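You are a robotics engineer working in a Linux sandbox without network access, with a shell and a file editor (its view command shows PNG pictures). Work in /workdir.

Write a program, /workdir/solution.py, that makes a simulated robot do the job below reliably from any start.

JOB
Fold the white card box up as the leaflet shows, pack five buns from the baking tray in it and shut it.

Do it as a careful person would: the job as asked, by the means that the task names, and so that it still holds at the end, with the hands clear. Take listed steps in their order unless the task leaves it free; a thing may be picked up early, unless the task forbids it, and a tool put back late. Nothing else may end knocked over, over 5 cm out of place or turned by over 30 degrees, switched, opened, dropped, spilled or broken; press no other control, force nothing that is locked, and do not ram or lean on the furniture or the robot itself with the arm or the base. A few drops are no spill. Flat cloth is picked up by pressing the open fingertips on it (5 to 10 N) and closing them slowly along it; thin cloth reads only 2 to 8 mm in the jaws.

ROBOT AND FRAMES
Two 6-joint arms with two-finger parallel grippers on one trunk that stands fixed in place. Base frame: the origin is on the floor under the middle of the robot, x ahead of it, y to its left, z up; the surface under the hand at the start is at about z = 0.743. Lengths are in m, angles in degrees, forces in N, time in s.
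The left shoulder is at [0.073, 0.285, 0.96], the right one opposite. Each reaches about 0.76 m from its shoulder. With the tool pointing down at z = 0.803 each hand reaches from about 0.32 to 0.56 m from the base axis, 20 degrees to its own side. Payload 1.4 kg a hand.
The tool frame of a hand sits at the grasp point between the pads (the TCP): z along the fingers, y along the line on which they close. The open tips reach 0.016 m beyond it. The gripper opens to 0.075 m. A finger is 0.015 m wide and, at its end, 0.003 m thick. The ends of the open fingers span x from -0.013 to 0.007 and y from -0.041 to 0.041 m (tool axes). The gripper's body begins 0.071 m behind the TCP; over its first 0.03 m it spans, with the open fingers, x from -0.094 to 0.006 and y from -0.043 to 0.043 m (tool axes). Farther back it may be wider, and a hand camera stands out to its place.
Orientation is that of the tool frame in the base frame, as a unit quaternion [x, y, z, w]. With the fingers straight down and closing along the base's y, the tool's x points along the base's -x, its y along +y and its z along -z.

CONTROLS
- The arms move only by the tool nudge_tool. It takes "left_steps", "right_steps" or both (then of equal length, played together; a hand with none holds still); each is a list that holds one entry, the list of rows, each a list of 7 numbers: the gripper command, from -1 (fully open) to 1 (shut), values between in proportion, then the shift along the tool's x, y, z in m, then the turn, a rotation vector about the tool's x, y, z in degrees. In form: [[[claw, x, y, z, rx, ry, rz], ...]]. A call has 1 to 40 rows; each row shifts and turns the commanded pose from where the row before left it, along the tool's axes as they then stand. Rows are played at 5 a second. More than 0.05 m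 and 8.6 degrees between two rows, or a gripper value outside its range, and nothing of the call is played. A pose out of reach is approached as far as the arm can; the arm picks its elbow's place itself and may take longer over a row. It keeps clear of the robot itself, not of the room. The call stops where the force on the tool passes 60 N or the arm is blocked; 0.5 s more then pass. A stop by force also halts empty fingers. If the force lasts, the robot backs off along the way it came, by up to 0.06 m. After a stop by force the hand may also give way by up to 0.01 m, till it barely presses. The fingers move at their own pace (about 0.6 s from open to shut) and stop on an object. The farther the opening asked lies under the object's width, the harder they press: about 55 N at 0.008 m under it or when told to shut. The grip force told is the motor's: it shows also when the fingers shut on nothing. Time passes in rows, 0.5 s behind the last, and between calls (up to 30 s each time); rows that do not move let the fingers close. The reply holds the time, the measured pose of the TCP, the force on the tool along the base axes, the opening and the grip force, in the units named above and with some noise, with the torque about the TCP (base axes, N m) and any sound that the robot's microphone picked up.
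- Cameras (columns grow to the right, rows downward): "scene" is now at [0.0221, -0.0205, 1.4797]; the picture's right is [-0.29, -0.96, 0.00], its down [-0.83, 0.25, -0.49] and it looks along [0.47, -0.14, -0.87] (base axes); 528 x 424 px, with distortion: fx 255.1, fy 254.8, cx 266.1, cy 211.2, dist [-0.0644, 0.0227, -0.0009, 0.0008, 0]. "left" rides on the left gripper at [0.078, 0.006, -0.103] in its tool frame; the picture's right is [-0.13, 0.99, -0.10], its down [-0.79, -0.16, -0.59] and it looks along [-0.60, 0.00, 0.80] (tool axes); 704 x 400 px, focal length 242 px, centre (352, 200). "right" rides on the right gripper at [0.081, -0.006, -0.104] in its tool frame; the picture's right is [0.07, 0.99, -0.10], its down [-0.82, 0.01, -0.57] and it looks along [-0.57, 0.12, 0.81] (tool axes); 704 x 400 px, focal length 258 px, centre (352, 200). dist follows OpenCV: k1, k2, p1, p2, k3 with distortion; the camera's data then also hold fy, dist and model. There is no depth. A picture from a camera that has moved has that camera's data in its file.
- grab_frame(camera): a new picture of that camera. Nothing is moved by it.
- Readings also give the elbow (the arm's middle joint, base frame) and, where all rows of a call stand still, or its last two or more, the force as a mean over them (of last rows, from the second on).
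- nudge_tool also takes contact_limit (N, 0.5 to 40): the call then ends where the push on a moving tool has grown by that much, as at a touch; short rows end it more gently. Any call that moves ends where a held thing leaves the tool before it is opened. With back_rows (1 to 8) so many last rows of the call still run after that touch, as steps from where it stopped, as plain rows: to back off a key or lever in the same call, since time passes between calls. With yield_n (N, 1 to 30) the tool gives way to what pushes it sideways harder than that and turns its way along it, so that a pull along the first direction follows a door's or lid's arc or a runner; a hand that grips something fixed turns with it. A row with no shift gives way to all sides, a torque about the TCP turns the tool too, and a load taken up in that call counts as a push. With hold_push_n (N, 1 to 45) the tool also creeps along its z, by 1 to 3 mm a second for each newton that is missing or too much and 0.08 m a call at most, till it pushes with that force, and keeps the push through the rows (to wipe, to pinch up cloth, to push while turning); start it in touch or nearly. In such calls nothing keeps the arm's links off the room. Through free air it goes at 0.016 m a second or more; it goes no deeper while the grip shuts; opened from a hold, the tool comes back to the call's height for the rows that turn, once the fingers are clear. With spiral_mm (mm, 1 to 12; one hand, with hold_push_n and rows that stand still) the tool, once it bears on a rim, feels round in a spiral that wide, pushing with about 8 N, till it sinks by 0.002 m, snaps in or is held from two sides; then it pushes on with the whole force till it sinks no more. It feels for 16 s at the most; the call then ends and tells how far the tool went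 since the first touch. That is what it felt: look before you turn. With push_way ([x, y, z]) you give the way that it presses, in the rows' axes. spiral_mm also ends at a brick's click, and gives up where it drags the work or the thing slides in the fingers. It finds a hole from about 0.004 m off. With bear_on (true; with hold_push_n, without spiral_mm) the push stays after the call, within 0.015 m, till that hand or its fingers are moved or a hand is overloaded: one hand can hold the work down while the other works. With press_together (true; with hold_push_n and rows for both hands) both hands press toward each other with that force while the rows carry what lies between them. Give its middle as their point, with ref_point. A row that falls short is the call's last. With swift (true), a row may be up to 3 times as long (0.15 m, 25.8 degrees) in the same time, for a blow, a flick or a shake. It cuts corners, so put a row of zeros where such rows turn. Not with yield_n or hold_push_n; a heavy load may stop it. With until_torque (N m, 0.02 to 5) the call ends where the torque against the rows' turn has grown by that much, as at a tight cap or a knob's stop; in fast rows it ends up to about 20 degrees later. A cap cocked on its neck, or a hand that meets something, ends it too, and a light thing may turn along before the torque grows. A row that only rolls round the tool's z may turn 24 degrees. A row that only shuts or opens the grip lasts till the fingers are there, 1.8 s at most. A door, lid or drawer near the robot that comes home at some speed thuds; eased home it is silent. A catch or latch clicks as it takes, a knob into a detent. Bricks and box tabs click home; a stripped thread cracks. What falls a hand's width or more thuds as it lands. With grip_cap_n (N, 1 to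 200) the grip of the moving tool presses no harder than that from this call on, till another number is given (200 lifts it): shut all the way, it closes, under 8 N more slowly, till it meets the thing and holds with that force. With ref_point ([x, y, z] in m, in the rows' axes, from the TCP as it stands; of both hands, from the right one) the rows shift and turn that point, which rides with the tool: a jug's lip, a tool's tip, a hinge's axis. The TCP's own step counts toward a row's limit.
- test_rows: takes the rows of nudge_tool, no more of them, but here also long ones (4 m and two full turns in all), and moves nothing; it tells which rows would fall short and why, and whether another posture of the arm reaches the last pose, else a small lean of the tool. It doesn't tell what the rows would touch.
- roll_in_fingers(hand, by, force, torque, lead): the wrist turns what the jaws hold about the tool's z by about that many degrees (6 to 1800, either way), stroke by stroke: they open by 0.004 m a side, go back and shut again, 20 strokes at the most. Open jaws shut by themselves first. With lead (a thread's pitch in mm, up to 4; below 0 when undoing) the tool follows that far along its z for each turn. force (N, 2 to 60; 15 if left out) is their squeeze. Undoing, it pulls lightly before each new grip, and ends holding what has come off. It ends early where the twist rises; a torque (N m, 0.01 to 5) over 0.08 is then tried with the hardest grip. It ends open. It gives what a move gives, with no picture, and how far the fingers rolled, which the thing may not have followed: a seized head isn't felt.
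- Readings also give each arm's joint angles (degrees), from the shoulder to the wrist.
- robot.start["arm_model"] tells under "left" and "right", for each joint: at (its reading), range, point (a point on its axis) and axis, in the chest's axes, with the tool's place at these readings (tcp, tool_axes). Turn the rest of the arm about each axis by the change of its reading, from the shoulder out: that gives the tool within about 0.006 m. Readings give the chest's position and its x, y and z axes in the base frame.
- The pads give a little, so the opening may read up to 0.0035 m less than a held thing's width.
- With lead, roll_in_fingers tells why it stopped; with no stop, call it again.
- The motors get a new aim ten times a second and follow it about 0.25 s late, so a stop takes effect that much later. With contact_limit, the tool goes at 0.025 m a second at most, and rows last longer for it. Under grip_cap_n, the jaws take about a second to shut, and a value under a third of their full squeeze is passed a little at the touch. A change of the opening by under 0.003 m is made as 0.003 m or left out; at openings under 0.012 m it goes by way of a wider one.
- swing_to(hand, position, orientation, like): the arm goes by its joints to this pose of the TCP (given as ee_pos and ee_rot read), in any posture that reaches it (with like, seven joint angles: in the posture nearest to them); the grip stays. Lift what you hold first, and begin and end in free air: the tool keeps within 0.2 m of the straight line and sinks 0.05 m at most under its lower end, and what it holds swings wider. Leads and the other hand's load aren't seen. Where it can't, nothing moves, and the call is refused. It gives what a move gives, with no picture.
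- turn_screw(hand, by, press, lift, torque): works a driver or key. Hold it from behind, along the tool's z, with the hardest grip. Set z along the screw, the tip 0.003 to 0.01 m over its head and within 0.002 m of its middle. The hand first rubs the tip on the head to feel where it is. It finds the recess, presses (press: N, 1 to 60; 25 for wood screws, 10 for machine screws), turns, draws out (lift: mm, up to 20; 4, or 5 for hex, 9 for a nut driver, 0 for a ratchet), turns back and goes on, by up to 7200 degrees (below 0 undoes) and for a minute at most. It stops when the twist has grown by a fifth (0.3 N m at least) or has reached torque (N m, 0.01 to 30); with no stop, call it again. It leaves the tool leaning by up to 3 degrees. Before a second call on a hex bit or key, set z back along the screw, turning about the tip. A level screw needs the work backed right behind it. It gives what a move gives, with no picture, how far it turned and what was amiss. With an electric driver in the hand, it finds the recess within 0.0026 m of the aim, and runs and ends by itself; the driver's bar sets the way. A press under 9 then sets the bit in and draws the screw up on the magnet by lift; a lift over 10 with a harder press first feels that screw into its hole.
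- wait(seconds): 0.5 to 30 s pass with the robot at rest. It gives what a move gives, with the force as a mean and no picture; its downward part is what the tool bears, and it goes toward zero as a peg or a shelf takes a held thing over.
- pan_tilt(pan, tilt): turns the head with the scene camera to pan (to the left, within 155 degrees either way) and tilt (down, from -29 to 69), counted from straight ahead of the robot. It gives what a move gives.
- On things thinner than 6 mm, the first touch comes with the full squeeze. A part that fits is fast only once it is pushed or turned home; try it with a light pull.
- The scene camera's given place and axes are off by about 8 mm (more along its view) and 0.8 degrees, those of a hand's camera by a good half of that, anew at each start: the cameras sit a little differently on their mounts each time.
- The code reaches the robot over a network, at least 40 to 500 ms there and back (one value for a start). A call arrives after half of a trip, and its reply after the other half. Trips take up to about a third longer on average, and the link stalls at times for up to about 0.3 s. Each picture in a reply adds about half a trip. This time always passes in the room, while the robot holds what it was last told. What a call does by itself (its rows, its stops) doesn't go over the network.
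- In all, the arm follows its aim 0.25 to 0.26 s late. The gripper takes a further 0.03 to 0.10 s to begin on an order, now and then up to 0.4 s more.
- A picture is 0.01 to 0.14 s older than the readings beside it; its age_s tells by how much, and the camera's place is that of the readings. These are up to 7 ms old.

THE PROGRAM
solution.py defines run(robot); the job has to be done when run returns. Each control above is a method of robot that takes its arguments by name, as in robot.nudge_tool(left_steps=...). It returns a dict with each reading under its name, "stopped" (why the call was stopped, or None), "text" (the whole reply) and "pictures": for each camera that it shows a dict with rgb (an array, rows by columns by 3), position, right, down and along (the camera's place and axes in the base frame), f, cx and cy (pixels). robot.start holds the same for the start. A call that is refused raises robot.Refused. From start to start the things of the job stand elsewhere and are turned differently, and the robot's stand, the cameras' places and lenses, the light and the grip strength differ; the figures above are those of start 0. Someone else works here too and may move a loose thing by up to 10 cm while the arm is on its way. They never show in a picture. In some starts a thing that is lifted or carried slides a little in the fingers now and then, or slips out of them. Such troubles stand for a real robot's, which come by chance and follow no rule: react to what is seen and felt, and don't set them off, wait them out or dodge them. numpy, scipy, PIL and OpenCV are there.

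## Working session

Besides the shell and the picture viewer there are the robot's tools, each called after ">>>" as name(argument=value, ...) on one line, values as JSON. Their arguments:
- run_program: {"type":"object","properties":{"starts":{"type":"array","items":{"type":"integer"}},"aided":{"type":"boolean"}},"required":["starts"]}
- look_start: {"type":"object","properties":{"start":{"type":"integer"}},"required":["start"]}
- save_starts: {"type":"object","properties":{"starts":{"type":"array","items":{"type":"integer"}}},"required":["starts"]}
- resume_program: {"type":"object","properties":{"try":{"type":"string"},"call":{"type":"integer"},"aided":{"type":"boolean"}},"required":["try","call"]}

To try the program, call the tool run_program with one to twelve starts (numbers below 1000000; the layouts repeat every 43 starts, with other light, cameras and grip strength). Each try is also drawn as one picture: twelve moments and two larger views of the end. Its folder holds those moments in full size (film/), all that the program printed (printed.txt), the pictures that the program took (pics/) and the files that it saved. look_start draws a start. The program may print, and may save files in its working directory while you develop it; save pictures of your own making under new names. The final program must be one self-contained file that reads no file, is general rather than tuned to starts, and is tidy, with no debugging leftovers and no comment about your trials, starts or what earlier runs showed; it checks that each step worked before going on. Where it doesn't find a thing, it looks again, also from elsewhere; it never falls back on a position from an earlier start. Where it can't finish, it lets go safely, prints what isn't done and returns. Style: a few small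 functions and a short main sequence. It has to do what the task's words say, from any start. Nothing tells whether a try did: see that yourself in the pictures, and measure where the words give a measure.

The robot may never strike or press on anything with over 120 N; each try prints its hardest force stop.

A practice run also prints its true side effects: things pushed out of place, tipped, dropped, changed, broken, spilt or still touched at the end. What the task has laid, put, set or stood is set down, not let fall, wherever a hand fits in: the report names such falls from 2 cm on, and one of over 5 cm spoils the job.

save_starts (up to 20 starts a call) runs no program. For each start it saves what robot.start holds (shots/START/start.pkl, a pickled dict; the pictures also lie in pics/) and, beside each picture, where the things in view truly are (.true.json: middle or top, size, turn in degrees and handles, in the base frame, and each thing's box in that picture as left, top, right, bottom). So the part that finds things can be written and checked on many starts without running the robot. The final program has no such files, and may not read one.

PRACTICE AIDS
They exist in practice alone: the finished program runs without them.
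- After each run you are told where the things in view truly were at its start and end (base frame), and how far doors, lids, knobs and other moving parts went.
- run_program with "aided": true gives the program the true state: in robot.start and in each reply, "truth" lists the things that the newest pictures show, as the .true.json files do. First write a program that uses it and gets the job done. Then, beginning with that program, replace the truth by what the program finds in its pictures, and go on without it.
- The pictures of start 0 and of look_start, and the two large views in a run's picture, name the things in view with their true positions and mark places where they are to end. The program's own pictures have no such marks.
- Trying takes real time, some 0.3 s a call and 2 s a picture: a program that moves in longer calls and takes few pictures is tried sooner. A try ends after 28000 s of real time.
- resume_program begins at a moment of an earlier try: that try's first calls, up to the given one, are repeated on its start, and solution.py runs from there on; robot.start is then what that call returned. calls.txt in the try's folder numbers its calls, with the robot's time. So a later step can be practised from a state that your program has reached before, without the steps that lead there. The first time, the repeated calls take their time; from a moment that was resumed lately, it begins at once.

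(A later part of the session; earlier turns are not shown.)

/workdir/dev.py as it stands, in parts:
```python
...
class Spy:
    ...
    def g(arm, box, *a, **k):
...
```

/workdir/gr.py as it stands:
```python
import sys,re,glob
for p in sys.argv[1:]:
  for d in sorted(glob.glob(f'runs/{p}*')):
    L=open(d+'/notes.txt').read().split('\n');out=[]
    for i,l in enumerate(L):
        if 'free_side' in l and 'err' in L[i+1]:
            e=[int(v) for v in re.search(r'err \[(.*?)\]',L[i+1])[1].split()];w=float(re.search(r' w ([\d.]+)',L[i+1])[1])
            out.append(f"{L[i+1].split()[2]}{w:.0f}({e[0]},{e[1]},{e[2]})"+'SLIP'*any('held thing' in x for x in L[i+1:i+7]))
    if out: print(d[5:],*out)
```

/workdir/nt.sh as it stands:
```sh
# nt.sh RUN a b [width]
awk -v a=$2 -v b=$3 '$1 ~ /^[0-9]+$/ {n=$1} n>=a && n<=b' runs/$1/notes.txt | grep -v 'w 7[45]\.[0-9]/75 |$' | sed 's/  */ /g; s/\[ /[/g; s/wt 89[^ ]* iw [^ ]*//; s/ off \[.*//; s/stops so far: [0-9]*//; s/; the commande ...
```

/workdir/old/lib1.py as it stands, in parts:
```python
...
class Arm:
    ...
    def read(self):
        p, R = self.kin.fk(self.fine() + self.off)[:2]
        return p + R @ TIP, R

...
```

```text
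truly, at the start (base frame, m): white card box middle [0.503, 0.263, 0.732], turned 18.0 degrees; bun middle [0.595, -0.169, 0.746], turned -44.0 degrees; white card box inside top [0.503, 0.265, 0.733], turned 18.0 degrees; bun middle [0.635, -0.246, 0.746], turned 8.0 degrees; bun middle [0.693, -0.196, 0.746], turned 80.0 degrees; bun middle [0.528, -0.106, 0.746], turned -162.0 degrees; bun middle [0.575, -0.05, 0.746], turned 12.0 degrees; white card box left front ear middle [0.431, 0.111, 0.732], turned to -0.0 degrees (shut 90.0, open 0.0); white card box left side middle [0.393, 0.227, 0.732], turned to 0.0 degrees (shut 90.0, open 0.0); white card box left back ear middle [0.356, 0.342, 0.732], turned to 0.0 degrees (shut 90.0, open 0.0); white card box front wall middle [0.541, 0.148, 0.732], turned to -0.0 degrees (shut 90.0, open 0.0); white card box wall top middle [0.549, 0.121, 0.732], turned to -0.0 degrees (shut 90.0, open 0.0); white card box inner wall middle [0.558, 0.095, 0.732], turned to 0.0 degrees (shut 90.0, open 0.0)
truly, at the end (base frame, m): white card box middle [0.407, 0.135, 0.732], turned -6.0 degrees; bun middle [0.452, 0.189, 0.746], turned -178.0 degrees; bun middle [0.376, 0.195, 0.746], turned -97.0 degrees; bun middle [0.41, 0.148, 0.746], turned 66.0 degrees; bun middle [0.444, 0.086, 0.746], turned 87.0 degrees; bun middle [0.371, 0.096, 0.746], turned 153.0 degrees; white card box left back ear middle [0.352, 0.234, 0.756], turned to 89.7 degrees (shut 90.0, open 0.0); white card box back wall middle [0.417, 0.231, 0.756], turned to 90.2 degrees (shut 90.0, open 0.0); white card box right back ear middle [0.48, 0.222, 0.756], turned to 89.7 degrees (shut 90.0, open 0.0); white card box left side middle [0.316, 0.144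, 0.756], turned to 89.4 degrees (shut 90.0, open 0.0)
truly, parts that move: white card box left front ear turns from 90 (shut) to 0 (open) degrees: -0 at the start, -20.8 to 143.5 on the way, 89.6 at the end; white card box left side turns from 90 (shut) to 0 (open) degrees: 0 at the start, 0 to 144.4 on the way, 89.4 at the end; white card box left back ear turns from 90 (shut) to 0 (open) degrees: 0 at the start, -20.7 to 151.1 on the way, 89.7 at the end; white card box front wall turns from 90 (shut) to 0 (open) degrees: -0 at the start, -3 to 90.7 on the way, 89.5 at the end; white card box wall top turns from 90 (shut) to 0 (open) degrees: -0 at the start, -0.1 to 81.4 on the way, 80.2 at the end; white card box inner wall turns from 90 (shut) to 0 (open) degrees: 0 at the start, -0.1 to 125.6 on the way, 98.8 at the end; white card box left lid wing turns from 90 (shut) to 0 (open) degrees: 0 at the start, 0 to 163 on the way, 92.1 at the end; white card box lid turns from 90 (shut) to 0 (open) degrees: 0 at the start, -1 to 91.9 on the way, 91.9 at the end
Trying to pack the buns: a bun is not where it was.

start 44: the program ran to its end; ended at 1828 s after 1315 calls; force stops 0; side effects: none; picture: runs/094_start44/film.png
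truly, at the start (base frame, m): white card box middle [0.439, 0.219, 0.732], turned -8.0 degrees; bun middle [0.488, -0.108, 0.747], turned -149.0 degrees; white card box inside top [0.439, 0.22, 0.733], turned -8.0 degrees; bun middle [0.412, -0.198, 0.747], turned 94.0 degrees; bun middle [0.374, -0.275, 0.747], turned 2.0 degrees; bun middle [0.393, -0.111, 0.747], turned 147.0 degrees; bun middle [0.442, -0.285, 0.747], turned 88.0 degrees; white card box left front ear middle [0.308, 0.113, 0.732], turned to -0.0 degrees (shut 90.0, open 0.0); baking tray middle [0.429, -0.183, 0.735], turned -9.0 degrees; white card box wall top middle [0.42, 0.071, 0.732], turned to -0.0 degrees (shut 90.0, open 0.0); white card box front wall middle [0.423, 0.098, 0.732], turned to -0.0 degrees (shut 90.0, open 0.0); white card box inner wall middle [0.416, 0.044, 0.732], turned to 0.0 degrees (shut 90.0, open 0.0); white card box left side middle [0.324, 0.234, 0.732], turned to 0.0 degrees (shut 90.0, open 0.0); white card box right front ear middle [0.538, 0.082, 0.732], turned to -0.0 degrees (shut 90.0, open 0.0); white card box right side middle [0.554, 0.203, 0.732], turned to 0.0 degrees (shut 90.0, open 0.0); white card box left back ear middle [0.34, 0.354, 0.732], turned to 0.0 degrees (shut 90.0, open 0.0)
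truly, at the end (base frame, m): white card box middle [0.388, 0.131, 0.732], turned -11.0 degrees; bun middle [0.434, 0.18, 0.746], turned 5.0 degrees; white card box inside top [0.389, 0.133, 0.733], turned -11.0 degrees; bun middle [0.362, 0.195, 0.746], turned 32.0 degrees; white card box left back ear middle [0.344, 0.235, 0.757], turned to 89.5 degrees (shut 90.0, open 0.0); white card box back wall middle [0.407, 0.227, 0.757], turned to 88.0 degrees (shut 90.0, open 0.0); white card box left lid wing middle [0.305, 0.152, 0.758], turned to 93.2 degrees (shut 90.0, open 0.0); white card box left side middle [0.298, 0.149, 0.757], turned to 89.6 degrees (shut 90.0, open 0.0); white card box right back ear middle [0.47, 0.21, 0.757], turned to 89.5 degrees (shut 90.0, open 0.0); white card box lid middle [0.39, 0.138, 0.778], turned to 94.0 degrees (shut 90.0, open 0.0); baking tray middle [0.429, -0.183, 0.735], turned -9.0 degrees
truly, parts that move: white card box left front ear turns from 90 (shut) to 0 (open) degrees: -0 at the start, -26.3 to 141.2 on the way, 89.6 at the end; white card box wall top turns from 90 (shut) to 0 (open) degrees: -0 at the start, -0.1 to 82.5 on the way, 80.6 at the end; white card box front wall turns from 90 (shut) to 0 (open) degrees: -0 at the start, -1.3 to 90.6 on the way, 89.5 at the end; white card box inner wall turns from 90 (shut) to 0 (open) degrees: 0 at the start, 0 to 142.8 on the way, 98.4 at the end; white card box left side turns from 90 (shut) to 0 (open) degrees: 0 at the start, 0 to 145.7 on the way, 89.6 at the end; white card box right front ear turns from 90 (shut) to 0 (open) degrees: -0 at the start, -10.8 to 140.5 on the way, 89.6 at the end; white card box right side turns from 90 (shut) to 0 (open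) degrees: 0 at the start, 0 to 139.7 on the way, 89.6 at the end; white card box left back ear turns from 90 (shut) to 0 (open) degrees: 0 at the start, -26.3 to 151.5 on the way, 89.5 at the end

start 46: the program ran to its end; ended at 2352 s after 1887 calls; force stops 0; side effects: none; picture: runs/094_start46/film.png
truly, at the start (base frame, m): white card box middle [0.416, 0.175, 0.737], turned -8.0 degrees; bun middle [0.55, -0.149, 0.752], turned -165.0 degrees; white card box inside top [0.416, 0.177, 0.739], turned -8.0 degrees; bun middle [0.525, -0.237, 0.752], turned -57.0 degrees; bun middle [0.385, -0.113, 0.752], turned 35.0 degrees; bun middle [0.375, -0.187, 0.752], turned -66.0 degrees; bun middle [0.455, -0.175, 0.752], turned -95.0 degrees; baking tray middle [0.468, -0.169, 0.741], turned 68.0 degrees; white card box left front ear middle [0.284, 0.071, 0.737], turned to -0.0 degrees (shut 90.0, open 0.0); white card box inner wall middle [0.391, 0.001, 0.737], turned to 0.0 degrees (shut 90.0, open 0.0); white card box wall top middle [0.395, 0.028, 0.737], turned to -0.0 degrees (shut 90.0, open 0.0); white card box front wall middle [0.399, 0.055, 0.737], turned to -0.0 degrees (shut 90.0, open 0.0); white card box left side middle [0.301, 0.192, 0.737], turned to 0.0 degrees (shut 90.0, open 0.0); white card box right front ear middle [0.514, 0.038, 0.737], turned to -0.0 degrees (shut 90.0, open 0.0); white card box left back ear middle [0.318, 0.311, 0.737], turned to 0.0 degrees (shut 90.0, open 0.0); white card box right side middle [0.531, 0.159, 0.737], turned to 0.0 degrees (shut 90.0, open 0.0)
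truly, at the end (base frame, m): white card box middle [0.381, 0.268, 0.737], turned 0.0 degrees; bun middle [0.525, -0.237, 0.752], turned -57.0 degrees; bun middle [0.385, -0.113, 0.752], turned 35.0 degrees; bun middle [0.375, -0.187, 0.752], turned -66.0 degrees; bun middle [0.455, -0.175, 0.752], turned -95.0 degrees; white card box left lid wing middle [0.275, 0.509, 0.737], turned to 0.0 degrees (shut 90.0, open 0.0); white card box left back ear middle [0.286, 0.389, 0.761], turned to 0.2 degrees (shut 90.0, open 0.0); white card box lid middle [0.381, 0.506, 0.737], turned to -0.0 degrees (shut 90.0, open 0.0); white card box back wall middle [0.381, 0.39, 0.737], turned to 0.0 degrees (shut 90.0, open 0.0); white card box left side middle [0.286, 0.268, 0.762], turned to 81.8 degrees (shut 90.0, open 0.0); white card box right lid wing middle [0.487, 0.509, 0.737], turned to 0.0 degrees (shut 90.0, open 0.0); white card box right back ear middle [0.497, 0.389, 0.737], turned to 0.1 degrees (shut 90.0, open 0.0); white card box right side middle [0.497, 0.268, 0.737], turned to 0.1 degrees (shut 90.0, open 0.0); white card box front wall middle [0.381, 0.147, 0.737], turned to 0.1 degrees (shut 90.0, open 0.0)
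truly, parts that move: white card box left front ear turns from 90 (shut) to 0 (open) degrees: -0 at the start, -10.5 to 0.2 on the way, 0.2 at the end; white card box inner wall turns from 90 (shut) to 0 (open) degrees: 0 at the start, 0 to 0 on the way, 0 at the end; white card box wall top turns from 90 (shut) to 0 (open) degrees: -0 at the start, -0 to -0 on the way, -0 at the end; white card box front wall turns from 90 (shut) to 0 (open) degrees: -0 at the start, -0 to 0.1 on the way, 0.1 at the end; white card box left side turns from 90 (shut) to 0 (open) degrees: 0 at the start, 0 to 139.2 on the way, 81.8 at the end; white card box right front ear turns from 90 (shut) to 0 (open) degrees: -0 at the start, -0 to 0.1 on the way, 0 at the end; white card box left back ear turns from 90 (shut) to 0 (open) degrees: 0 at the start, -10.4 to 0.2 on the way, 0.2 at the end; white card box right side turns from 90 (shut) to 0 (open) degrees: 0 at the start, 0 to 13.2 on the way, 0.1 at the end
Trying to raise the sides: the left side would not fold.
Trying to raise the sides: the right side would not fold.
Trying to raise the sides: the right side would not fold.

start 47: the program ran to its end; ended at 1544 s after 1303 calls; force stops 0; side effects: none; picture: runs/094_start47/film.png
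truly, at the start (base frame, m): white card box middle [0.434, 0.125, 0.733], turned 23.0 degrees; bun middle [0.519, -0.35, 0.749], turned -138.0 degrees; white card box inside top [0.434, 0.126, 0.735], turned 23.0 degrees; bun middle [0.446, -0.316, 0.749], turned -80.0 degrees; bun middle [0.384, -0.229, 0.749], turned -73.0 degrees; bun middle [0.44, -0.198, 0.749], turned -140.0 degrees; bun middle [0.467, -0.398, 0.749], turned 145.0 degrees; white card box left side middle [0.327, 0.079, 0.733], turned to 0.0 degrees (shut 90.0, open 0.0); white card box left front ear middle [0.376, -0.033, 0.733], turned to -0.0 degrees (shut 90.0, open 0.0); white card box left back ear middle [0.28, 0.19, 0.733], turned to 0.0 degrees (shut 90.0, open 0.0); white card box front wall middle [0.482, 0.013, 0.733], turned to -0.0 degrees (shut 90.0, open 0.0); white card box wall top middle [0.493, -0.013, 0.733], turned to -0.0 degrees (shut 90.0, open 0.0); white card box inner wall middle [0.504, -0.038, 0.733], turned to 0.0 degrees (shut 90.0, open 0.0); white card box back wall middle [0.387, 0.236, 0.733], turned to -0.0 degrees (shut 90.0, open 0.0); baking tray middle [0.446, -0.297, 0.737], turned -153.0 degrees; white card box left lid wing middle [0.242, 0.304, 0.733], turned to 0.0 degrees (shut 90.0, open 0.0)
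truly, at the end (base frame, m): white card box middle [0.382, 0.137, 0.733], turned -9.0 degrees; bun middle [0.428, 0.183, 0.748], turned -81.0 degrees; bun middle [0.353, 0.199, 0.748], turned -117.0 degrees; white card box left back ear middle [0.334, 0.239, 0.758], turned to 89.4 degrees (shut 90.0, open 0.0); white card box back wall middle [0.398, 0.233, 0.758], turned to 87.6 degrees (shut 90.0, open 0.0); baking tray middle [0.446, -0.297, 0.737], turned -153.0 degrees; white card box left lid wing middle [0.297, 0.155, 0.76], turned to 91.1 degrees (shut 90.0, open 0.0); white card box right back ear middle [0.46, 0.218, 0.758], turned to 89.4 degrees (shut 90.0, open 0.0); white card box left side middle [0.292, 0.151, 0.758], turned to 89.8 degrees (shut 90.0, open 0.0); white card box lid middle [0.383, 0.144, 0.779], turned to 94.5 degrees (shut 90.0, open 0.0)
truly, parts that move: white card box left side turns from 90 (shut) to 0 (open) degrees: 0 at the start, 0 to 145.3 on the way, 89.8 at the end; white card box left front ear turns from 90 (shut) to 0 (open) degrees: -0 at the start, -25.1 to 142.1 on the way, 89.6 at the end; white card box left back ear turns from 90 (shut) to 0 (open) degrees: 0 at the start, -25.1 to 151.8 on the way, 89.4 at the end; white card box front wall turns from 90 (shut) to 0 (open) degrees: -0 at the start, -1.4 to 90.6 on the way, 89.4 at the end; white card box wall top turns from 90 (shut) to 0 (open) degrees: -0 at the start, -0 to 87.7 on the way, 85.6 at the end; white card box inner wall turns from 90 (shut) to 0 (open) degrees: 0 at the start, 0 to 140.3 on the way, 93.5 at the end; white card box back wall turns from 90 (shut) to 0 (open) degrees: -0 at the start, -1.9 to 90.5 on the way, 87.6 at the end;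 white card box left lid wing turns from 90 (shut) to 0 (open) degrees: 0 at the start, 0 to 163.1 on the way, 91.1 at the end

start 48: the program ran to its end; ended at 244 s after 192 calls; force stops 0; side effects: none; picture: runs/094_start48/film.png
truly, at the start (base frame, m): white card box middle [0.449, 0.182, 0.736], turned -11.0 degrees; bun middle [0.556, -0.263, 0.751], turned 27.0 degrees; white card box inside top [0.449, 0.184, 0.738], turned -11.0 degrees; bun middle [0.488, -0.229, 0.751], turned 160.0 degrees; bun middle [0.401, -0.189, 0.751], turned -146.0 degrees; bun middle [0.505, -0.32, 0.751], turned 109.0 degrees; bun middle [0.468, -0.129, 0.751], turned -154.0 degrees; white card box left front ear middle [0.311, 0.084, 0.736], turned to -0.0 degrees (shut 90.0, open 0.0); white card box front wall middle [0.425, 0.063, 0.736], turned to -0.0 degrees (shut 90.0, open 0.0); white card box wall top middle [0.42, 0.036, 0.736], turned to -0.0 degrees (shut 90.0, open 0.0); white card box inner wall middle [0.415, 0.009, 0.736], turned to 0.0 degrees (shut 90.0, open 0.0); white card box left side middle [0.335, 0.205, 0.736], turned to -0.0 degrees (shut 90.0, open 0.0); white card box right front ear middle [0.539, 0.04, 0.736], turned to -0.0 degrees (shut 90.0, open 0.0); white card box left back ear middle [0.358, 0.323, 0.736], turned to 0.0 degrees (shut 90.0, open 0.0); white card box right side middle [0.563, 0.16, 0.736], turned to 0.0 degrees (shut 90.0, open 0.0); white card box back wall middle [0.472, 0.301, 0.736], turned to -0.0 degrees (shut 90.0, open 0.0)
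truly, at the end (base frame, m): white card box middle [0.692, 0.212, 0.736], turned -6.0 degrees; bun middle [0.556, -0.263, 0.751], turned 27.0 degrees; white card box inside top [0.692, 0.214, 0.738], turned -6.0 degrees; bun middle [0.488, -0.229, 0.751], turned 160.0 degrees; bun middle [0.505, -0.32, 0.751], turned 109.0 degrees; baking tray middle [0.482, -0.221, 0.739], turned 39.0 degrees; white card box left back ear middle [0.588, 0.343, 0.736], turned to 0.2 degrees (shut 90.0, open 0.0)
truly, parts that move: white card box left front ear turns from 90 (shut) to 0 (open) degrees: -0 at the start, -0 to 0.1 on the way, 0.1 at the end; white card box front wall turns from 90 (shut) to 0 (open) degrees: -0 at the start, -0 to 0.4 on the way, 0.3 at the end; white card box wall top turns from 90 (shut) to 0 (open) degrees: -0 at the start, -0 to -0 on the way, 0 at the end; white card box inner wall turns from 90 (shut) to 0 (open) degrees: 0 at the start, 0 to 0 on the way, -0 at the end; white card box left side turns from 90 (shut) to 0 (open) degrees: -0 at the start, -0 to 7.2 on the way, 0.4 at the end; white card box right front ear turns from 90 (shut) to 0 (open) degrees: -0 at the start, -0 to -0 on the way, 0 at the end; white card box left back ear turns from 90 (shut) to 0 (open) degrees: 0 at the start, 0 to 0.2 on the way, 0.2 at the end; white card box right side turns from 90 (shut) to 0 (open) degrees: 0 at the start, 0 to 0.1 on the way, 0.1 at the end
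Trying to raise the sides: the left arm can't reach its work.
Trying to raise the sides: the left arm can't reach its work.
Trying to raise the sides: the left arm can't reach its work.

start 49: the program ran to its end; ended at 1813 s after 1381 calls; force stops 0; side effects: bun was let fall 3 cm into its place; picture: runs/094_start49/film.png
truly, at the start (base frame, m): white card box middle [0.484, 0.091, 0.738], turned 15.0 degrees; bun middle [0.4, -0.386, 0.753], turned -109.0 degrees; white card box inside top [0.484, 0.093, 0.739], turned 15.0 degrees; bun middle [0.476, -0.355, 0.753], turned 151.0 degrees; bun middle [0.412, -0.212, 0.753], turned -139.0 degrees; bun middle [0.408, -0.289, 0.753], turned 147.0 degrees; bun middle [0.337, -0.219, 0.753], turned 129.0 degrees; white card box left side middle [0.372, 0.061, 0.738], turned to 0.0 degrees (shut 90.0, open 0.0); white card box left front ear middle [0.404, -0.057, 0.738], turned to -0.0 degrees (shut 90.0, open 0.0); baking tray middle [0.413, -0.283, 0.741], turned -157.0 degrees; white card box left back ear middle [0.341, 0.177, 0.738], turned to 0.0 degrees (shut 90.0, open 0.0); white card box front wall middle [0.516, -0.026, 0.738], turned to -0.0 degrees (shut 90.0, open 0.0); white card box wall top middle [0.523, -0.053, 0.738], turned to -0.0 degrees (shut 90.0, open 0.0); white card box inner wall middle [0.531, -0.079, 0.738], turned to 0.0 degrees (shut 90.0, open 0.0); white card box back wall middle [0.452, 0.208, 0.738], turned to -0.0 degrees (shut 90.0, open 0.0); white card box left lid wing middle [0.319, 0.295, 0.738], turned to 0.0 degrees (shut 90.0, open 0.0)
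truly, at the end (base frame, m): white card box middle [0.391, 0.136, 0.738], turned -8.0 degrees; bun middle [0.434, 0.188, 0.752], turned 107.0 degrees; bun middle [0.361, 0.2, 0.752], turned 71.0 degrees; bun middle [0.414, -0.31, 0.753], turned 69.0 degrees; white card box left lid wing middle [0.334, 0.354, 0.83], turned to 94.2 degrees (shut 90.0, open 0.0); white card box lid middle [0.42, 0.35, 0.812], turned to -1.0 degrees (shut 90.0, open 0.0); white card box right lid wing middle [0.505, 0.331, 0.83], turned to 91.7 degrees (shut 90.0, open 0.0); white card box left back ear middle [0.34, 0.238, 0.763], turned to 86.8 degrees (shut 90.0, open 0.0); white card box back wall middle [0.407, 0.252, 0.751], turned to 32.4 degrees (shut 90.0, open 0.0); baking tray middle [0.413, -0.283, 0.741], turned -157.0 degrees; white card box right back ear middle [0.468, 0.221, 0.763], turned to 86.8 degrees (shut 90.0, open 0.0); white card box left side middle [0.3, 0.148, 0.763], turned to 89.2 degrees (shut 90.0, open 0.0)
truly, parts that move: white card box left side turns from 90 (shut) to 0 (open) degrees: 0 at the start, 0 to 142.7 on the way, 89.2 at the end; white card box left front ear turns from 90 (shut) to 0 (open) degrees: -0 at the start, -18 to 142.2 on the way, 89.6 at the end; white card box left back ear turns from 90 (shut) to 0 (open) degrees: 0 at the start, -17.9 to 151 on the way, 86.8 at the end; white card box front wall turns from 90 (shut) to 0 (open) degrees: -0 at the start, -2 to 90.6 on the way, 89.5 at the end; white card box wall top turns from 90 (shut) to 0 (open) degrees: -0 at the start, -0.1 to 80.6 on the way, 79 at the end; white card box inner wall turns from 90 (shut) to 0 (open) degrees: 0 at the start, 0 to 145.9 on the way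, 100 at the end; white card box back wall turns from 90 (shut) to 0 (open) degrees: -0 at the start, -0.8 to 32.5 on the way, 32.4 at the end; white card box left lid wing turns from 90 (shut) to 0 (open) degrees: 0 at the start, 0 to 165.9 on the way, 94.2 at the end
Trying to pack the buns: a bun is not where it was.
Trying to pack the buns: a bun is not where it was.
Trying to pack the buns: a bun is not where it was.
```

```bash
cd /workdir && for s in 52 46 48; do echo == $s; python3 strokes.py 094_start$s 0 420 | cut -c1-170; done; grep -E '!!|\?\? fail' runs/094_start{63,70,48}/notes.txt | cut -c1-200 | head -20
```

```text
== 52
## 0 fetch_the_blank call 21 box 415 259 748 11
## 1 calibrate_the_left_arm call 32 box 415 259 748 11
34 Ls 75/0(11) 66/0(12) 64/3(12) 64/8(10) 64/13(9) 60/13(4) 54/13(1) -> 13
65 Ls 74/13(9) 67/13(9) 66/3(9) 66/7(6) 65/12(5) 61/12(1) 55/12(-2) -> 12
96 Ls 74/12(9) 64/12(15) 63/4(14) 62/9(13) 62/13(10) 58/13(6) 52/13(3) -> 13
127 Ls 74/13(9) 67/13(10) 66/3(10) 65/7(8) 65/12(7) 61/12(3) 55/12(-1) -> 12
158 Ls 74/12(8) 63/12(16) 62/6(14) 61/10(14) 61/14(13) 57/14(7) 51/14(5) -> 14
189 Ls 74/14(9) 67/14(9) 66/2(8) 66/7(7) 65/12(5) 61/12(1) 56/12(-2) -> 12
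220 Ls 75/12(10) 66/12(11) 66/4(10) 65/8(8) 65/13(7) 61/13(4) 55/13(0) -> 13
251 Ls 74/13(9) 66/13(9) 66/3(8) 65/7(7) 65/12(6) 60/12(2) 55/12(-2) -> 12
282 Ls 74/12(10) 67/12(15) 66/5(13) 66/9(11) 65/14(9) 61/14(5) 55/14(2) -> 14
313 Ls 75/14(9) 67/14(9) 67/4(9) 66/8(7) 65/13(6) 64/17(3) 60/2(1) -> 2
344 Ls 74/2(10) 62/2(17) 61/8(17) 60/12(16) 60/17(14) 59/22(11) 57/28(10) -> 21
375 Ls 75/21(9) 62/22(4) 58/42(-1) 54/55(-1) 47/63(3) 75/32(8) 75/32(-1) -> 32
398 Ls 75/32(11) 58/37(5) 37/79(-9) 21/107(-9) 20/115(-2) 20/115(-2) 75/65(1) -> 65
== 46
## 0 fetch_the_blank call 51 box 418 187 737 -8
## 1 calibrate_the_left_arm call 62 box 418 187 737 -8
64 Ls 74/0(9) 66/0(9) 66/4(8) 65/8(7) 63/13(7) 59/13(3) 54/13(0) -> 13
95 Ls 74/13(9) 67/13(8) 67/3(6) 66/7(6) 66/13(5) 62/13(2) 56/13(-2) -> 13
126 Ls 74/13(10) 69/13(16) 57/13(9) 52/13(11) 47/13(9) 42/13(6) 36/13(4) -> 13
157 Ls 75/13(11) 64/13(10) 63/4(10) 63/7(9) 63/12(8) 58/12(5) 53/12(1) -> 12
188 Ls 74/12(10) 67/12(17) 58/4(11) 54/4(13) 49/4(11) 44/4(8) 38/4(6) -> 4
219 Ls 75/4(11) 65/4(9) 65/2(9) 64/6(8) 63/12(7) 58/12(4) 52/12(1) -> 12
250 Ls 75/12(11) 65/12(10) 64/4(9) 63/8(9) 63/13(8) 59/13(5) 53/13(1) -> 13
281 Ls 74/13(9) 67/13(8) 66/3(7) 65/7(6) 65/13(6) 61/13(2) 55/13(-1) -> 13
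312 Ls 74/13(11) 66/13(13) 61/4(10) 60/9(12) 59/14(11) 55/14(7) 50/14(5) -> 14
343 Ls 75/14(10) 66/14(9) 66/4(7) 65/8(7) 65/13(6) 61/13(3) 55/13(-1) -> 13
374 Ls 74/13(10) 66/13(18) 57/4(12) 57/9(15) 53/9(13) 48/9(10) 42/9(7) -> 9
== 48
## 0 fetch_the_blank call 21 box 495 254 736 -10
## 1 calibrate_the_left_arm call 32 box 495 254 736 -10
34 Ls 75/0(12) 64/0(9) 64/4(9) 64/7(6) 63/7(-13) 62/4(-40) 75/4(1) -> 4
57 Ls 75/4(9) 66/4(9) 66/4(0) 65/4(-14) 64/4(-31) 75/4(-2) 75/4(4) -> 4
78 Ls 74/4(9) 66/4(12) 66/3(5) 66/7(3) 64/6(-14) 63/4(-37) 75/4(-1) -> 4
101 Ls 75/4(12) 63/4(9) 63/4(9) 63/7(6) 75/7(3) 75/7(3) 75/7(-2) -> 7
120 Ls 74/7(11) 58/7(17) 54/4(8) 53/7(7) 75/7(-2) 75/7(4) 75/7(-3) -> 7
!! FAILED the left arm can't reach its work ['raise_the_sides:1061', 'crease:769', 'to:244', '_fail:1389', 'fail:162']
!! FAILED the left arm can't reach its work ['travel:262', 'to:244', '_fail:1389', 'fail:162']
!! FAILED the left arm can't reach its work ['travel:262', 'to:244', '_fail:1389', 'fail:162']
runs/094_start63/notes.txt:  ?? fail left has no room for its work ['attempt', 'raise_the_sides', 'slide', 'go']
runs/094_start63/notes.txt:!! FAILED the left arm has no room for its work ['raise_the_sides:1063', 'slide:793', 'go:279', '_fail:1389', 'fail:162']
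runs/094_start63/notes.txt:  ?? fail left can't reach its work ['attempt', 'raise_the_sides', 'slide', 'to']
runs/094_start63/notes.txt:!! FAILED the left arm can't reach its work ['raise_the_sides:1063', 'slide:793', 'to:244', '_fail:1389', 'fail:162']
runs/094_start63/notes.txt:  ?? fail left can't reach its work ['attempt', 'raise_the_sides', 'slide', 'to']
runs/094_start63/notes.txt:!! FAILED the left arm can't reach its work ['raise_the_sides:1063', 'slide:793', 'to:244', '_fail:1389', 'fail:162']
runs/094_start70/notes.txt:  ?? fail left can't reach its work ['crease', 'lever', 'move', 'to']
runs/094_start70/notes.txt:  ?? fail left can't reach its work ['g', 'approach', 'travel', 'to']
runs/094_start70/notes.txt:  ?? fail left can't reach its work ['attempt', 'raise_the_sides', 'crease', 'to']
runs/094_start70/notes.txt:!! FAILED the left arm can't reach its work ['raise_the_sides:1064', 'crease:769', 'to:244', '_fail:1389', 'fail:162']
runs/094_start70/notes.txt:  ?? fail left can't reach its work ['crease', 'lever', 'move', 'to']
runs/094_start70/notes.txt:  ?? fail left can't reach its work ['g', 'approach', 'travel', 'to']
runs/094_start70/notes.txt:  ?? fail left can't reach its work ['attempt', 'raise_the_sides', 'crease', 'to']
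runs/094_start70/notes.txt:!! FAILED the left arm can't reach its work ['raise_the_sides:1064', 'crease:769', 'to:244', '_fail:1389', 'fail:162']
runs/094_start70/notes.txt:  ?? fail left can't reach its work ['crease', 'lever', 'move', 'to']
runs/094_start70/notes.txt:  ?? fail left can't reach its work ['g', 'approach', 'travel', 'to']
runs/094_start70/notes.txt:  ?? fail left can't reach its work ['attempt', 'raise_the_sides', 'crease', 'to']
runs/094_start70/notes.txt:!! FAILED the left arm can't reach its work ['raise_the_sides:1064', 'crease:769', 'to:244', '_fail:1389', 'fail:162']
runs/094_start48/notes.txt:  ?? fail left skidded ['attempt', 'raise_the_sides', 'crease', 'lever']
runs/094_start48/notes.txt:  ?? fail left skidded ['attempt', 'raise_the_sides', 'crease', 'lever']
```

```bash
cd /workdir && python3 gr.py 094 | cut -c1-260
```

```text
094_start43 r42(1,-1,-2)SLIP r41(2,2,-1) l41(-1,0,-1) r42(0,-1,-1) l40(3,2,-1) r38(3,-2,-3)
094_start44 r44(0,0,-1) l44(0,-1,0) r44(0,-1,-2) l40(2,2,0) r43(2,-1,-1) r41(-1,1,-2) r42(1,-1,-2) r44(1,0,-2)
094_start47 r41(2,4,2) l41(-1,1,0) r41(1,1,-1) l40(1,3,0) r40(1,2,-1) r41(2,-1,1) r41(1,0,-1) r41(-1,1,-1)
094_start49 r47(0,1,-1) l47(0,-2,0) r47(0,0,1) l45(1,3,1) r47(1,0,3)SLIP r39(6,0,10) r45(-1,-2,-3) r47(-1,2,1)
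094_start57 r44(0,-1,-2) l45(-2,-2,0) r44(-2,-1,0) l46(1,-1,0) l44(0,-1,0) r44(1,0,-2) r45(2,-2,-2) r44(-3,1,1) r37(7,4,11) r41(1,6,10) r44(-1,-1,-1)
094_start71 r37(3,9,11) r39(2,5,11) r47(-2,1,0) l48(-2,-1,1) l46(2,-1,1) r47(-3,0,0) l46(4,1,1) r48(2,-1,-1) r47(-2,-1,-1) r0(13,7,21) r46(7,3,10)SLIP l49(2,-3,6) l48(0,-1,2)SLIP l50(1,1,1) l47(4,0,6)
094_start80 r45(3,0,1) l42(0,-3,2) r40(0,1,0) l44(1,1,2) r42(-2,3,1) r44(3,7,6) r44(0,-4,-1)
```

```bash
cd /workdir && ./nt.sh 094_start46 56 96; ./nt.sh 094_start48 28 58; ./nt.sh 094_start52 28 64
```

```text
 calibrate 0.93 pose err [11.5 1.5 0.5 -0.2]
## 1 calibrate_the_left_arm call 62 box 418 187 737 -8
 approach 0.93 pose err [0.3 -2.7 3.6 -0.1]
67 104s l [-120 18 -5] err [-9 3 -4 1 2 0] w 74.5/75 F[-1 0 43] g0 |
69 106s l [-116 17 -6] err [-9 2 -4 1 2 0] w 66.0/54 F[-7 2 42] g15 |
71 109s l [-115 16 -4] err [-8 1 -4 0 2 0] w 65.6/54 F[-6 3 41] g16 | Ls4
73 111s l [-114 16 -2] err [-7 1 -4 0 2 0] w 64.6/62 F[-5 1 40] g16 | Ls8
75 113s l [-113 16 1] err [-7 1 -3 0 2 0] w 63.2/61 F[-6 2 41] g15 | Ls13
77 115s l [-108 16 3] err [-3 1 -4 0 1 0] w 59.2/59 F[-6 3 42] g0 | 418 187 737 -9
79 117s l [-103 17 5] err [0 1 -4 0 0 0] w 53.7/55 F[-6 2 41] g0 |
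81 119s l [-98 15 8] err [1 0 -4 0 0 0] w 49.0/49 F[-6 2 35] g0 |
83 120s l [-93 15 12] err [2 0 -2 0 0 0] w 44.2/44 F[-5 3 28] g0 |
 look 0.96 pose err [0.1 -0.9 3.6 0. ]
 approach 0.94 pose err [0.5 -2.9 3.6 -0.1]
 calibrate 0.93 pose err [5.6 -3.9 0.8 -0.1]
## 1 calibrate_the_left_arm call 32 box 495 254 736 -10
 approach 0.79 pose err [1.4 -0.2 0.3 0.3]
37 61s l [-124 37 -7] err [-12 -8 -10 -3 3 0] w 75.0/75 F[-1 2 36] g0 | 494 254 736 -10
39 62s l [-117 36 -7] err [-9 -9 -11 -3 2 0] w 64.3/55 F[-1 2 38] g11 | 493 253 736 -10
41 64s l [-115 36 -5] err [-9 -9 -11 -3 2 1] w 64.2/52 F[-3 0 40] g16 | 494 253 736 -10 Ls4
43 66s l [-112 35 -4] err [-6 -9 -11 -3 1 1] w 64.2/60 F[-6 2 39] g20 | 496 252 736 -10 Ls7
45 67s l [-93 33 -4] err [13 -12 -13 -4 -2 0] w 63.0/60 F[-6 1 37] g15 | 515 245 736 -11
47 69s l [-64 28 -5] err [40 -16 -17 -5 -8 -1] w 62.2/59 F[-5 2 33] g11 | 542 235 736 -12 Ls4
 ?? fail left skidded ['attempt', 'raise_the_sides', 'crease', 'lever']
49 71s l [-65 30 9] err [-1 2 -1 0 0 1] w 75.0/75 | 548 234 736 -12
 look 0.88 pose err [-0.4 -1. 0.3 -0.4]
 approach 0.65 pose err [-2.3 -3.5 0.3 -0.4]
 calibrate 0.89 pose err [2.6 -8.7 -1.1 0.4]
## 1 calibrate_the_left_arm call 32 box 415 259 748 11
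 approach 0.86 pose err [-1.2 3.8 0.1 0.4]
37 66s l [-123 17 -6] err [-11 2 -4 0 3 0] w 75.0/75 F[-1 -1 36] g0 |
39 67s l [-119 17 -5] err [-12 2 -4 0 3 0] w 65.5/55 F[-4 0 34] g8 | 414 258 748 11
41 70s l [-119 18 -4] err [-12 3 -4 0 2 0] w 64.2/54 F[-5 -1 35] g17 | Ls3
43 71s l [-116 18 -2] err [-10 3 -4 0 2 0] w 63.7/60 F[-5 -3 34] g16 | Ls8
45 73s l [-114 19 0] err [-9 4 -4 0 2 0] w 63.5/60 F[-5 -2 35] g13 | 415 258 748 11 Ls13
47 75s l [-110 18 2] err [-4 3 -5 0 1 0] w 59.6/60 F[-4 0 37] g0 |
49 76s l [-104 19 4] err [-1 4 -5 1 0 0] w 53.8/56 F[-4 -1 37] g0 |
51 78s l [-98 19 6] err [1 4 -5 0 0 0] w 47.4/49 F[-7 0 36] g0 |
53 80s l [-93 19 9] err [2 4 -4 0 0 0] w 42.6/42 F[-6 0 26] g0 | 415 258 748 10
55 85s l [-112 12 7] err [-1 -3 2 -1 0 0] w 74.7/75 | 417 258 748 11
 look 0.95 pose err [-0.8 5.4 0.1 0.5]
```

```bash
cd /workdir && for s in 43 44 47 49 57 63 70 71 80; do echo == $s; python3 strokes.py 094_start$s | grep -E '^[0-9]+ [A-Za-z]+ 7[345]/([0-9]|1[0-4])\(' | grep -v ' iw ' | cut -c1-170; done
```

```text
== 43
64 Ls 74/0(10) 66/0(9) 66/4(7) 66/8(6) 66/14(5) 66/19(3) 64/27(0) -> 22
209 Rs 75/0(-4) 67/0(-7) 65/4(-8) 65/8(-9) 64/13(-10) 64/18(-10) 63/27(-10) -> 22
592 fw 75/11(-1) 56/12(-7) 55/26(-5) 54/35(-5) 54/44(-6) 75/20(1) 75/20(1) -> 20
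918 fl 75/0(0) 66/0(-4) 66/4(-4) 66/8(-4) 65/14(-4) 64/21(-5) 63/30(-5) -> 26
997 Rw 74/0(-6) 67/0(-8) 66/4(-8) 66/9(-10) 66/15(-10) 65/22(-11) 63/32(-11) -> 28
1110 Lw 75/0(11) 67/0(8) 67/4(7) 67/9(7) 66/16(5) 66/22(2) 64/32(0) -> 28
== 44
34 Ls 75/0(11) 65/0(10) 65/4(9) 65/8(8) 64/13(5) 64/19(4) 63/27(2) -> 22
170 Rs 75/0(-5) 65/0(-6) 65/4(-5) 65/8(-8) 64/14(-8) 64/19(-8) 63/27(-8) -> 22
553 fw 75/0(0) 67/0(-2) 62/2(-3) 62/5(-2) 62/10(-3) 61/13(-3) 61/20(-4) -> 14
584 fw 75/14(-1) 58/14(-6) 57/30(-5) 53/39(-4) 52/46(-3) 75/20(2) 75/20(2) -> 20
730 fl 75/0(1) 66/0(-2) 66/4(-2) 66/9(-3) 65/15(-4) 64/21(-4) 64/29(-5) -> 27
784 Rw 75/0(-4) 64/0(-7) 64/5(-7) 64/9(-8) 63/16(-8) 63/22(-9) 61/31(-7) -> 26
895 Lw 74/0(10) 67/0(8) 67/4(7) 66/9(6) 66/16(4) 65/21(2) 64/31(1) -> 28
== 47
34 Ls 75/0(8) 67/0(6) 67/4(6) 67/8(5) 66/13(2) 66/18(1) 65/26(-1) -> 22
172 Rs 74/0(-4) 64/0(-5) 64/4(-4) 64/8(-6) 63/13(-7) 63/18(-7) 62/26(-7) -> 21
545 fw 75/0(2) 62/0(-2) 59/2(-2) 58/5(-1) 58/9(-2) 58/13(-2) 58/19(-3) -> 13
576 fw 75/13(0) 57/13(-6) 56/28(-5) 55/38(-6) 54/46(-7) 75/22(1) 75/22(0) -> 22
717 fl 75/0(-1) 67/0(-2) 67/4(-4) 66/9(-4) 66/15(-5) 65/22(-5) 64/30(-6) -> 27
771 Rw 74/0(-7) 67/0(-7) 67/4(-8) 67/10(-9) 66/15(-10) 65/22(-10) 64/32(-10) -> 28
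882 Lw 75/0(12) 65/0(9) 65/5(9) 64/9(8) 64/15(6) 63/22(4) 62/31(3) -> 27
== 49
34 Ls 75/0(12) 63/0(11) 62/4(12) 62/8(12) 62/13(10) 62/18(8) 61/26(8) -> 21
179 Rs 74/0(-7) 64/0(-4) 64/4(-3) 64/9(-5) 64/14(-5) 63/19(-6) 62/27(-6) -> 22
645 fw 75/13(-1) 58/13(-6) 57/28(-4) 56/40(-4) 55/48(-4) 75/22(1) 75/22(1) -> 22
768 fl 74/0(1) 65/0(-3) 64/4(-3) 64/8(-3) 64/14(-4) 63/20(-4) 62/29(-5) -> 26
822 Rw 74/0(-4) 64/0(-6) 64/5(-7) 63/9(-7) 63/15(-8) 62/22(-8) 61/30(-8) -> 26
933 Lw 74/0(9) 69/0(8) 69/5(7) 68/9(6) 68/17(5) 67/23(2) 66/33(0) -> 28
== 57
34 Rs 75/0(-3) 65/0(-6) 64/4(-6) 64/8(-7) 64/12(-9) 63/18(-9) 63/26(-10) -> 20
170 Ls 75/0(7) 65/0(8) 65/4(9) 65/8(7) 65/12(4) 64/18(3) 63/25(2) -> 21
730 fw 75/12(1) 56/12(-4) 55/27(-3) 54/37(-4) 54/45(-5) 75/21(2) 75/21(1) -> 21
903 fl 75/0(2) 66/0(0) 65/4(0) 65/8(0) 64/14(-1) 64/20(-2) 63/28(-7) -> 24 27
957 Rw 74/0(-5) 65/0(-5) 65/5(-5) 65/10(-7) 64/16(-9) 64/21(-11) 63/30(-12) -> 26
1125 Lw 74/0(7) 66/0(7) 66/4(8) 66/8(5) 65/14(3) 64/20(2) 63/30(-2) -> 26
== 63
64 Rs 74/0(-7) 69/0(-6) 66/0(-8) 65/6(-9) 65/10(-11) 60/10(-13) 55/10(-13) -> 10
95 Rs 75/10(-7) 68/10(-9) 67/3(-10) 66/7(-11) 66/12(-13) 66/18(-13) 65/26(-13) -> 21
== 70
34 Ls 75/0(11) 66/0(10) 65/3(11) 65/7(10) 65/12(8) 60/12(5) 54/12(4) -> 12
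65 Ls 75/12(12) 64/12(10) 64/3(11) 64/7(10) 64/12(8) 59/12(5) 54/12(4) -> 12
96 Ls 74/12(12) 65/12(14) 64/4(14) 64/8(12) 59/8(9) 54/8(8) 49/8(6) -> 8
127 Ls 74/8(13) 64/8(11) 64/4(11) 64/7(11) 64/12(8) 59/12(6) 54/12(4) -> 12
158 Ls 74/12(12) 61/12(17) 59/5(18) 58/9(18) 58/14(17) 58/18(16) 53/2(13) -> 2
189 Ls 75/2(13) 64/3(10) 64/4(11) 64/8(10) 64/14(8) 63/19(7) 62/27(6) -> 21
== 71
34 Ls 75/0(8) 71/0(6) 67/0(3) 67/5(2) 66/10(2) 66/16(1) 65/24(-1) -> 20
177 Rs 74/0(-4) 64/0(-4) 64/4(-3) 64/8(-5) 63/13(-5) 63/19(-5) 62/26(-4) -> 21
611 fw 75/14(1) 59/14(-6) 57/29(-6) 56/39(-7) 55/47(-7) 75/22(-1) 75/22(-2) -> 22
800 fl 75/0(1) 67/0(-2) 66/3(-3) 66/8(-4) 66/14(-5) 65/21(-6) 64/30(-6) -> 27 24
854 Rw 74/0(-5) 66/0(-6) 66/4(-7) 66/9(-8) 65/16(-9) 64/22(-9) 63/32(-7) -> 27 30
967 Lw 75/0(10) 70/0(12) 67/0(9) 67/6(7) 66/12(5) 62/12(2) 56/12(-1) -> 12
998 Lw 75/12(12) 66/12(10) 65/3(10) 65/7(8) 65/14(6) 64/20(4) 63/30(2) -> 26
== 80
64 Ls 75/0(12) 66/0(10) 65/4(9) 65/8(8) 65/13(7) 64/19(5) 63/27(2) -> 22
232 Rs 73/0(-4) 63/0(-6) 63/4(-5) 63/8(-6) 62/13(-7) 62/19(-7) 61/26(-7) -> 21
621 fw 75/2(-1) 73/2(-2) 64/2(-6) 64/3(-6) 64/7(-6) 63/12(-7) 63/18(-8) -> 13 16
652 fw 75/13(-2) 58/13(-8) 56/28(-7) 55/38(-7) 55/47(-8) 75/22(0) 75/22(-1) -> 22 26
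775 fl 75/0(0) 67/0(-4) 66/3(-5) 66/8(-5) 65/13(-6) 64/20(-7) 63/30(-7) -> 27 22
829 Rw 74/0(-6) 70/0(-7) 66/0(-9) 65/7(-10) 60/7(-13) 56/7(-13) 51/7(-13) -> 7
860 Rw 74/7(-7) 68/7(-9) 66/3(-10) 65/8(-11) 65/14(-11) 64/21(-11) 63/31(-11) -> 27 29
971 Lw 74/0(11) 67/0(8) 67/5(7) 67/10(7) 66/16(5) 65/23(4) 64/33(0) -> 29
```

```bash
cd /workdir && cat > bt.py <<'E'
import sys,re,glob
for p in sys.argv[2:]:
  for d in sorted(glob.glob(f'runs/{p}*')):
    L=open(d+'/notes.txt').read().split('\n');k=0
    for i,l in enumerate(L):
        if l.split()[:1]==['approach']:
            S=[x for x in L[i+1:i+10] if ' err ' in x and '|' in x]
            if len(S)<9: continue
            out=[]
            for x in S[1:8]:
                w=re.search(r' w ([\d.]+)/(\d+)',x);g=re.search(r' g(\d+)',x);a=re.search(r' (?:Ls|Rs|fl|Lw|Rw|fw|iw)(\d+)',x)
                out.append(f"{w[1]}/{w[2]}g{g[1] if g else ''}:{a[1] if a else ''}")
            t=[int(x.split()[1][:-1]) for x in S];F=re.search(r'F\[(.*?)\]',S[2])
            print(d[5:].replace('start',''),f"{t[7]-t[0]}s F{F[1].split()[2] if F else ''}",*out);k+=1
            if k>=int(sys.argv[1]): break
E
python3 bt.py 1 092 094
```

```text
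092_0 13s F39 64.7/54g14: 64.7/53g16:4 64.4/61g21:8 64.0/60g20:13 63.4/60g17:18 58.7/59g0:4 54.1/54g0:
092_10 11s F38 65.1/55g15: 64.9/53g16:3 64.7/61g22:8 64.3/61g20:13 63.8/60g18:18 63.0/60g13:26 61.7/58g12:35
092_12 11s F34 63.8/54g14: 63.6/52g17:4 63.4/60g23:8 63.0/59g21:13 62.6/59g19:18 61.9/59g14:26 60.7/57g15:36
092_14 9s F38 65.2/54g12: 65.0/53g20:4 65.0/61g20:8 64.4/61g18:13 64.1/60g15:18 63.3/60g12:26 61.9/58g15:35
092_2 10s F42 65.7/55g12: 65.4/54g19:3 65.4/61g19:7 64.8/61g17:13 64.5/61g15:18 63.6/60g11:27 61.5/59g10:35
092_20 15s F41 67.5/54g10: 64.8/56g16:4 64.6/61g22:8 64.2/61g21:13 63.8/60g18:18 62.9/60g14:26 61.6/58g13:35
092_27 10s F44 67.6/55g8: 67.4/56g20:4 67.2/63g20:8 67.0/63g18:14 66.6/63g16:19 65.5/63g11:28 64.0/60g13:37
092_28 14s F38 66.9/55g10: 66.6/55g19: 66.6/63g19:6 66.2/63g18:11 65.6/62g15:16 64.6/62g11:24 63.4/60g14:34
092_35 14s F44 66.4/54g15: 66.4/54g16:3 66.1/62g22:8 65.8/62g20:13 65.3/62g17:18 64.4/61g13:26 62.9/59g11:35
092_37 12s F42 66.2/54g11: 66.2/54g16:4 66.0/62g23:7 65.5/62g21:12 65.0/62g18:18 64.3/61g13:26 62.9/59g12:36
092_8 11s F42 64.0/54g12: 63.6/52g19:4 63.4/60g19:8 63.0/59g17:13 62.8/59g15:18 58.0/59g0:6 51.2/53g0:
092_9 15s F36 65.5/54g14: 65.3/54g19:4 65.0/61g19:8 64.8/61g18:13 64.3/61g15:19 63.4/60g11:26 61.9/58g12:36
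094_43 11s F41 66.5/54g14: 66.5/54g17:4 66.1/62g22:8 65.8/62g20:14 65.5/62g17:19 64.4/62g12:27 63.0/59g16:37
094_44 13s F38 65.4/55g15: 65.1/53g16:4 64.8/61g21:8 64.5/61g20:13 64.2/60g17:19 63.2/60g13:27 61.7/58g12:36
094_46 15s F41 66.0/54g15: 65.6/54g16:4 64.6/62g16:8 63.2/61g15:13 59.2/59g0: 53.7/55g0: 49.0/49g0:
094_47 10s F41 66.9/55g15: 66.9/55g16:4 66.6/63g23:8 66.2/63g21:13 65.9/62g18:18 65.0/62g13:26 63.7/60g12:36
094_49 12s F41 62.7/55g15: 62.5/51g16:4 62.3/58g22:8 61.9/58g19:13 61.5/58g17:18 60.7/58g13:26 59.5/56g14:35
094_52 12s F35 65.5/55g8: 64.2/54g17:3 63.7/60g16:8 63.5/60g13:13 59.6/60g0: 53.8/56g0: 47.4/49g0:
094_57 10s F40 64.7/55g10: 64.4/53g20:4 64.2/60g19:8 64.0/60g18:12 63.4/60g16:18 62.7/59g12:26 61.4/58g15:34
094_63 10s F43 69.4/54g10: 65.6/57g16: 65.3/62g23:6 64.9/61g21:10 60.5/61g0: 55.4/56g0: 51.3/50g0:
094_70 10s F39 65.6/55g10: 65.1/54g19:3 65.1/61g20:7 64.8/61g18:12 60.2/61g0: 54.5/56g0: 49.4/50g0:
094_71 10s F39 71.2/55g8: 66.8/59g19: 66.6/63g20:5 66.3/63g18:10 65.8/62g16:16 65.0/62g12:24 63.8/60g14:33
094_80 12s F40 65.6/55g10: 65.3/54g16:4 64.9/61g22:8 64.6/61g21:13 64.3/61g18:19 63.2/60g14:27 61.9/58g14:36
```

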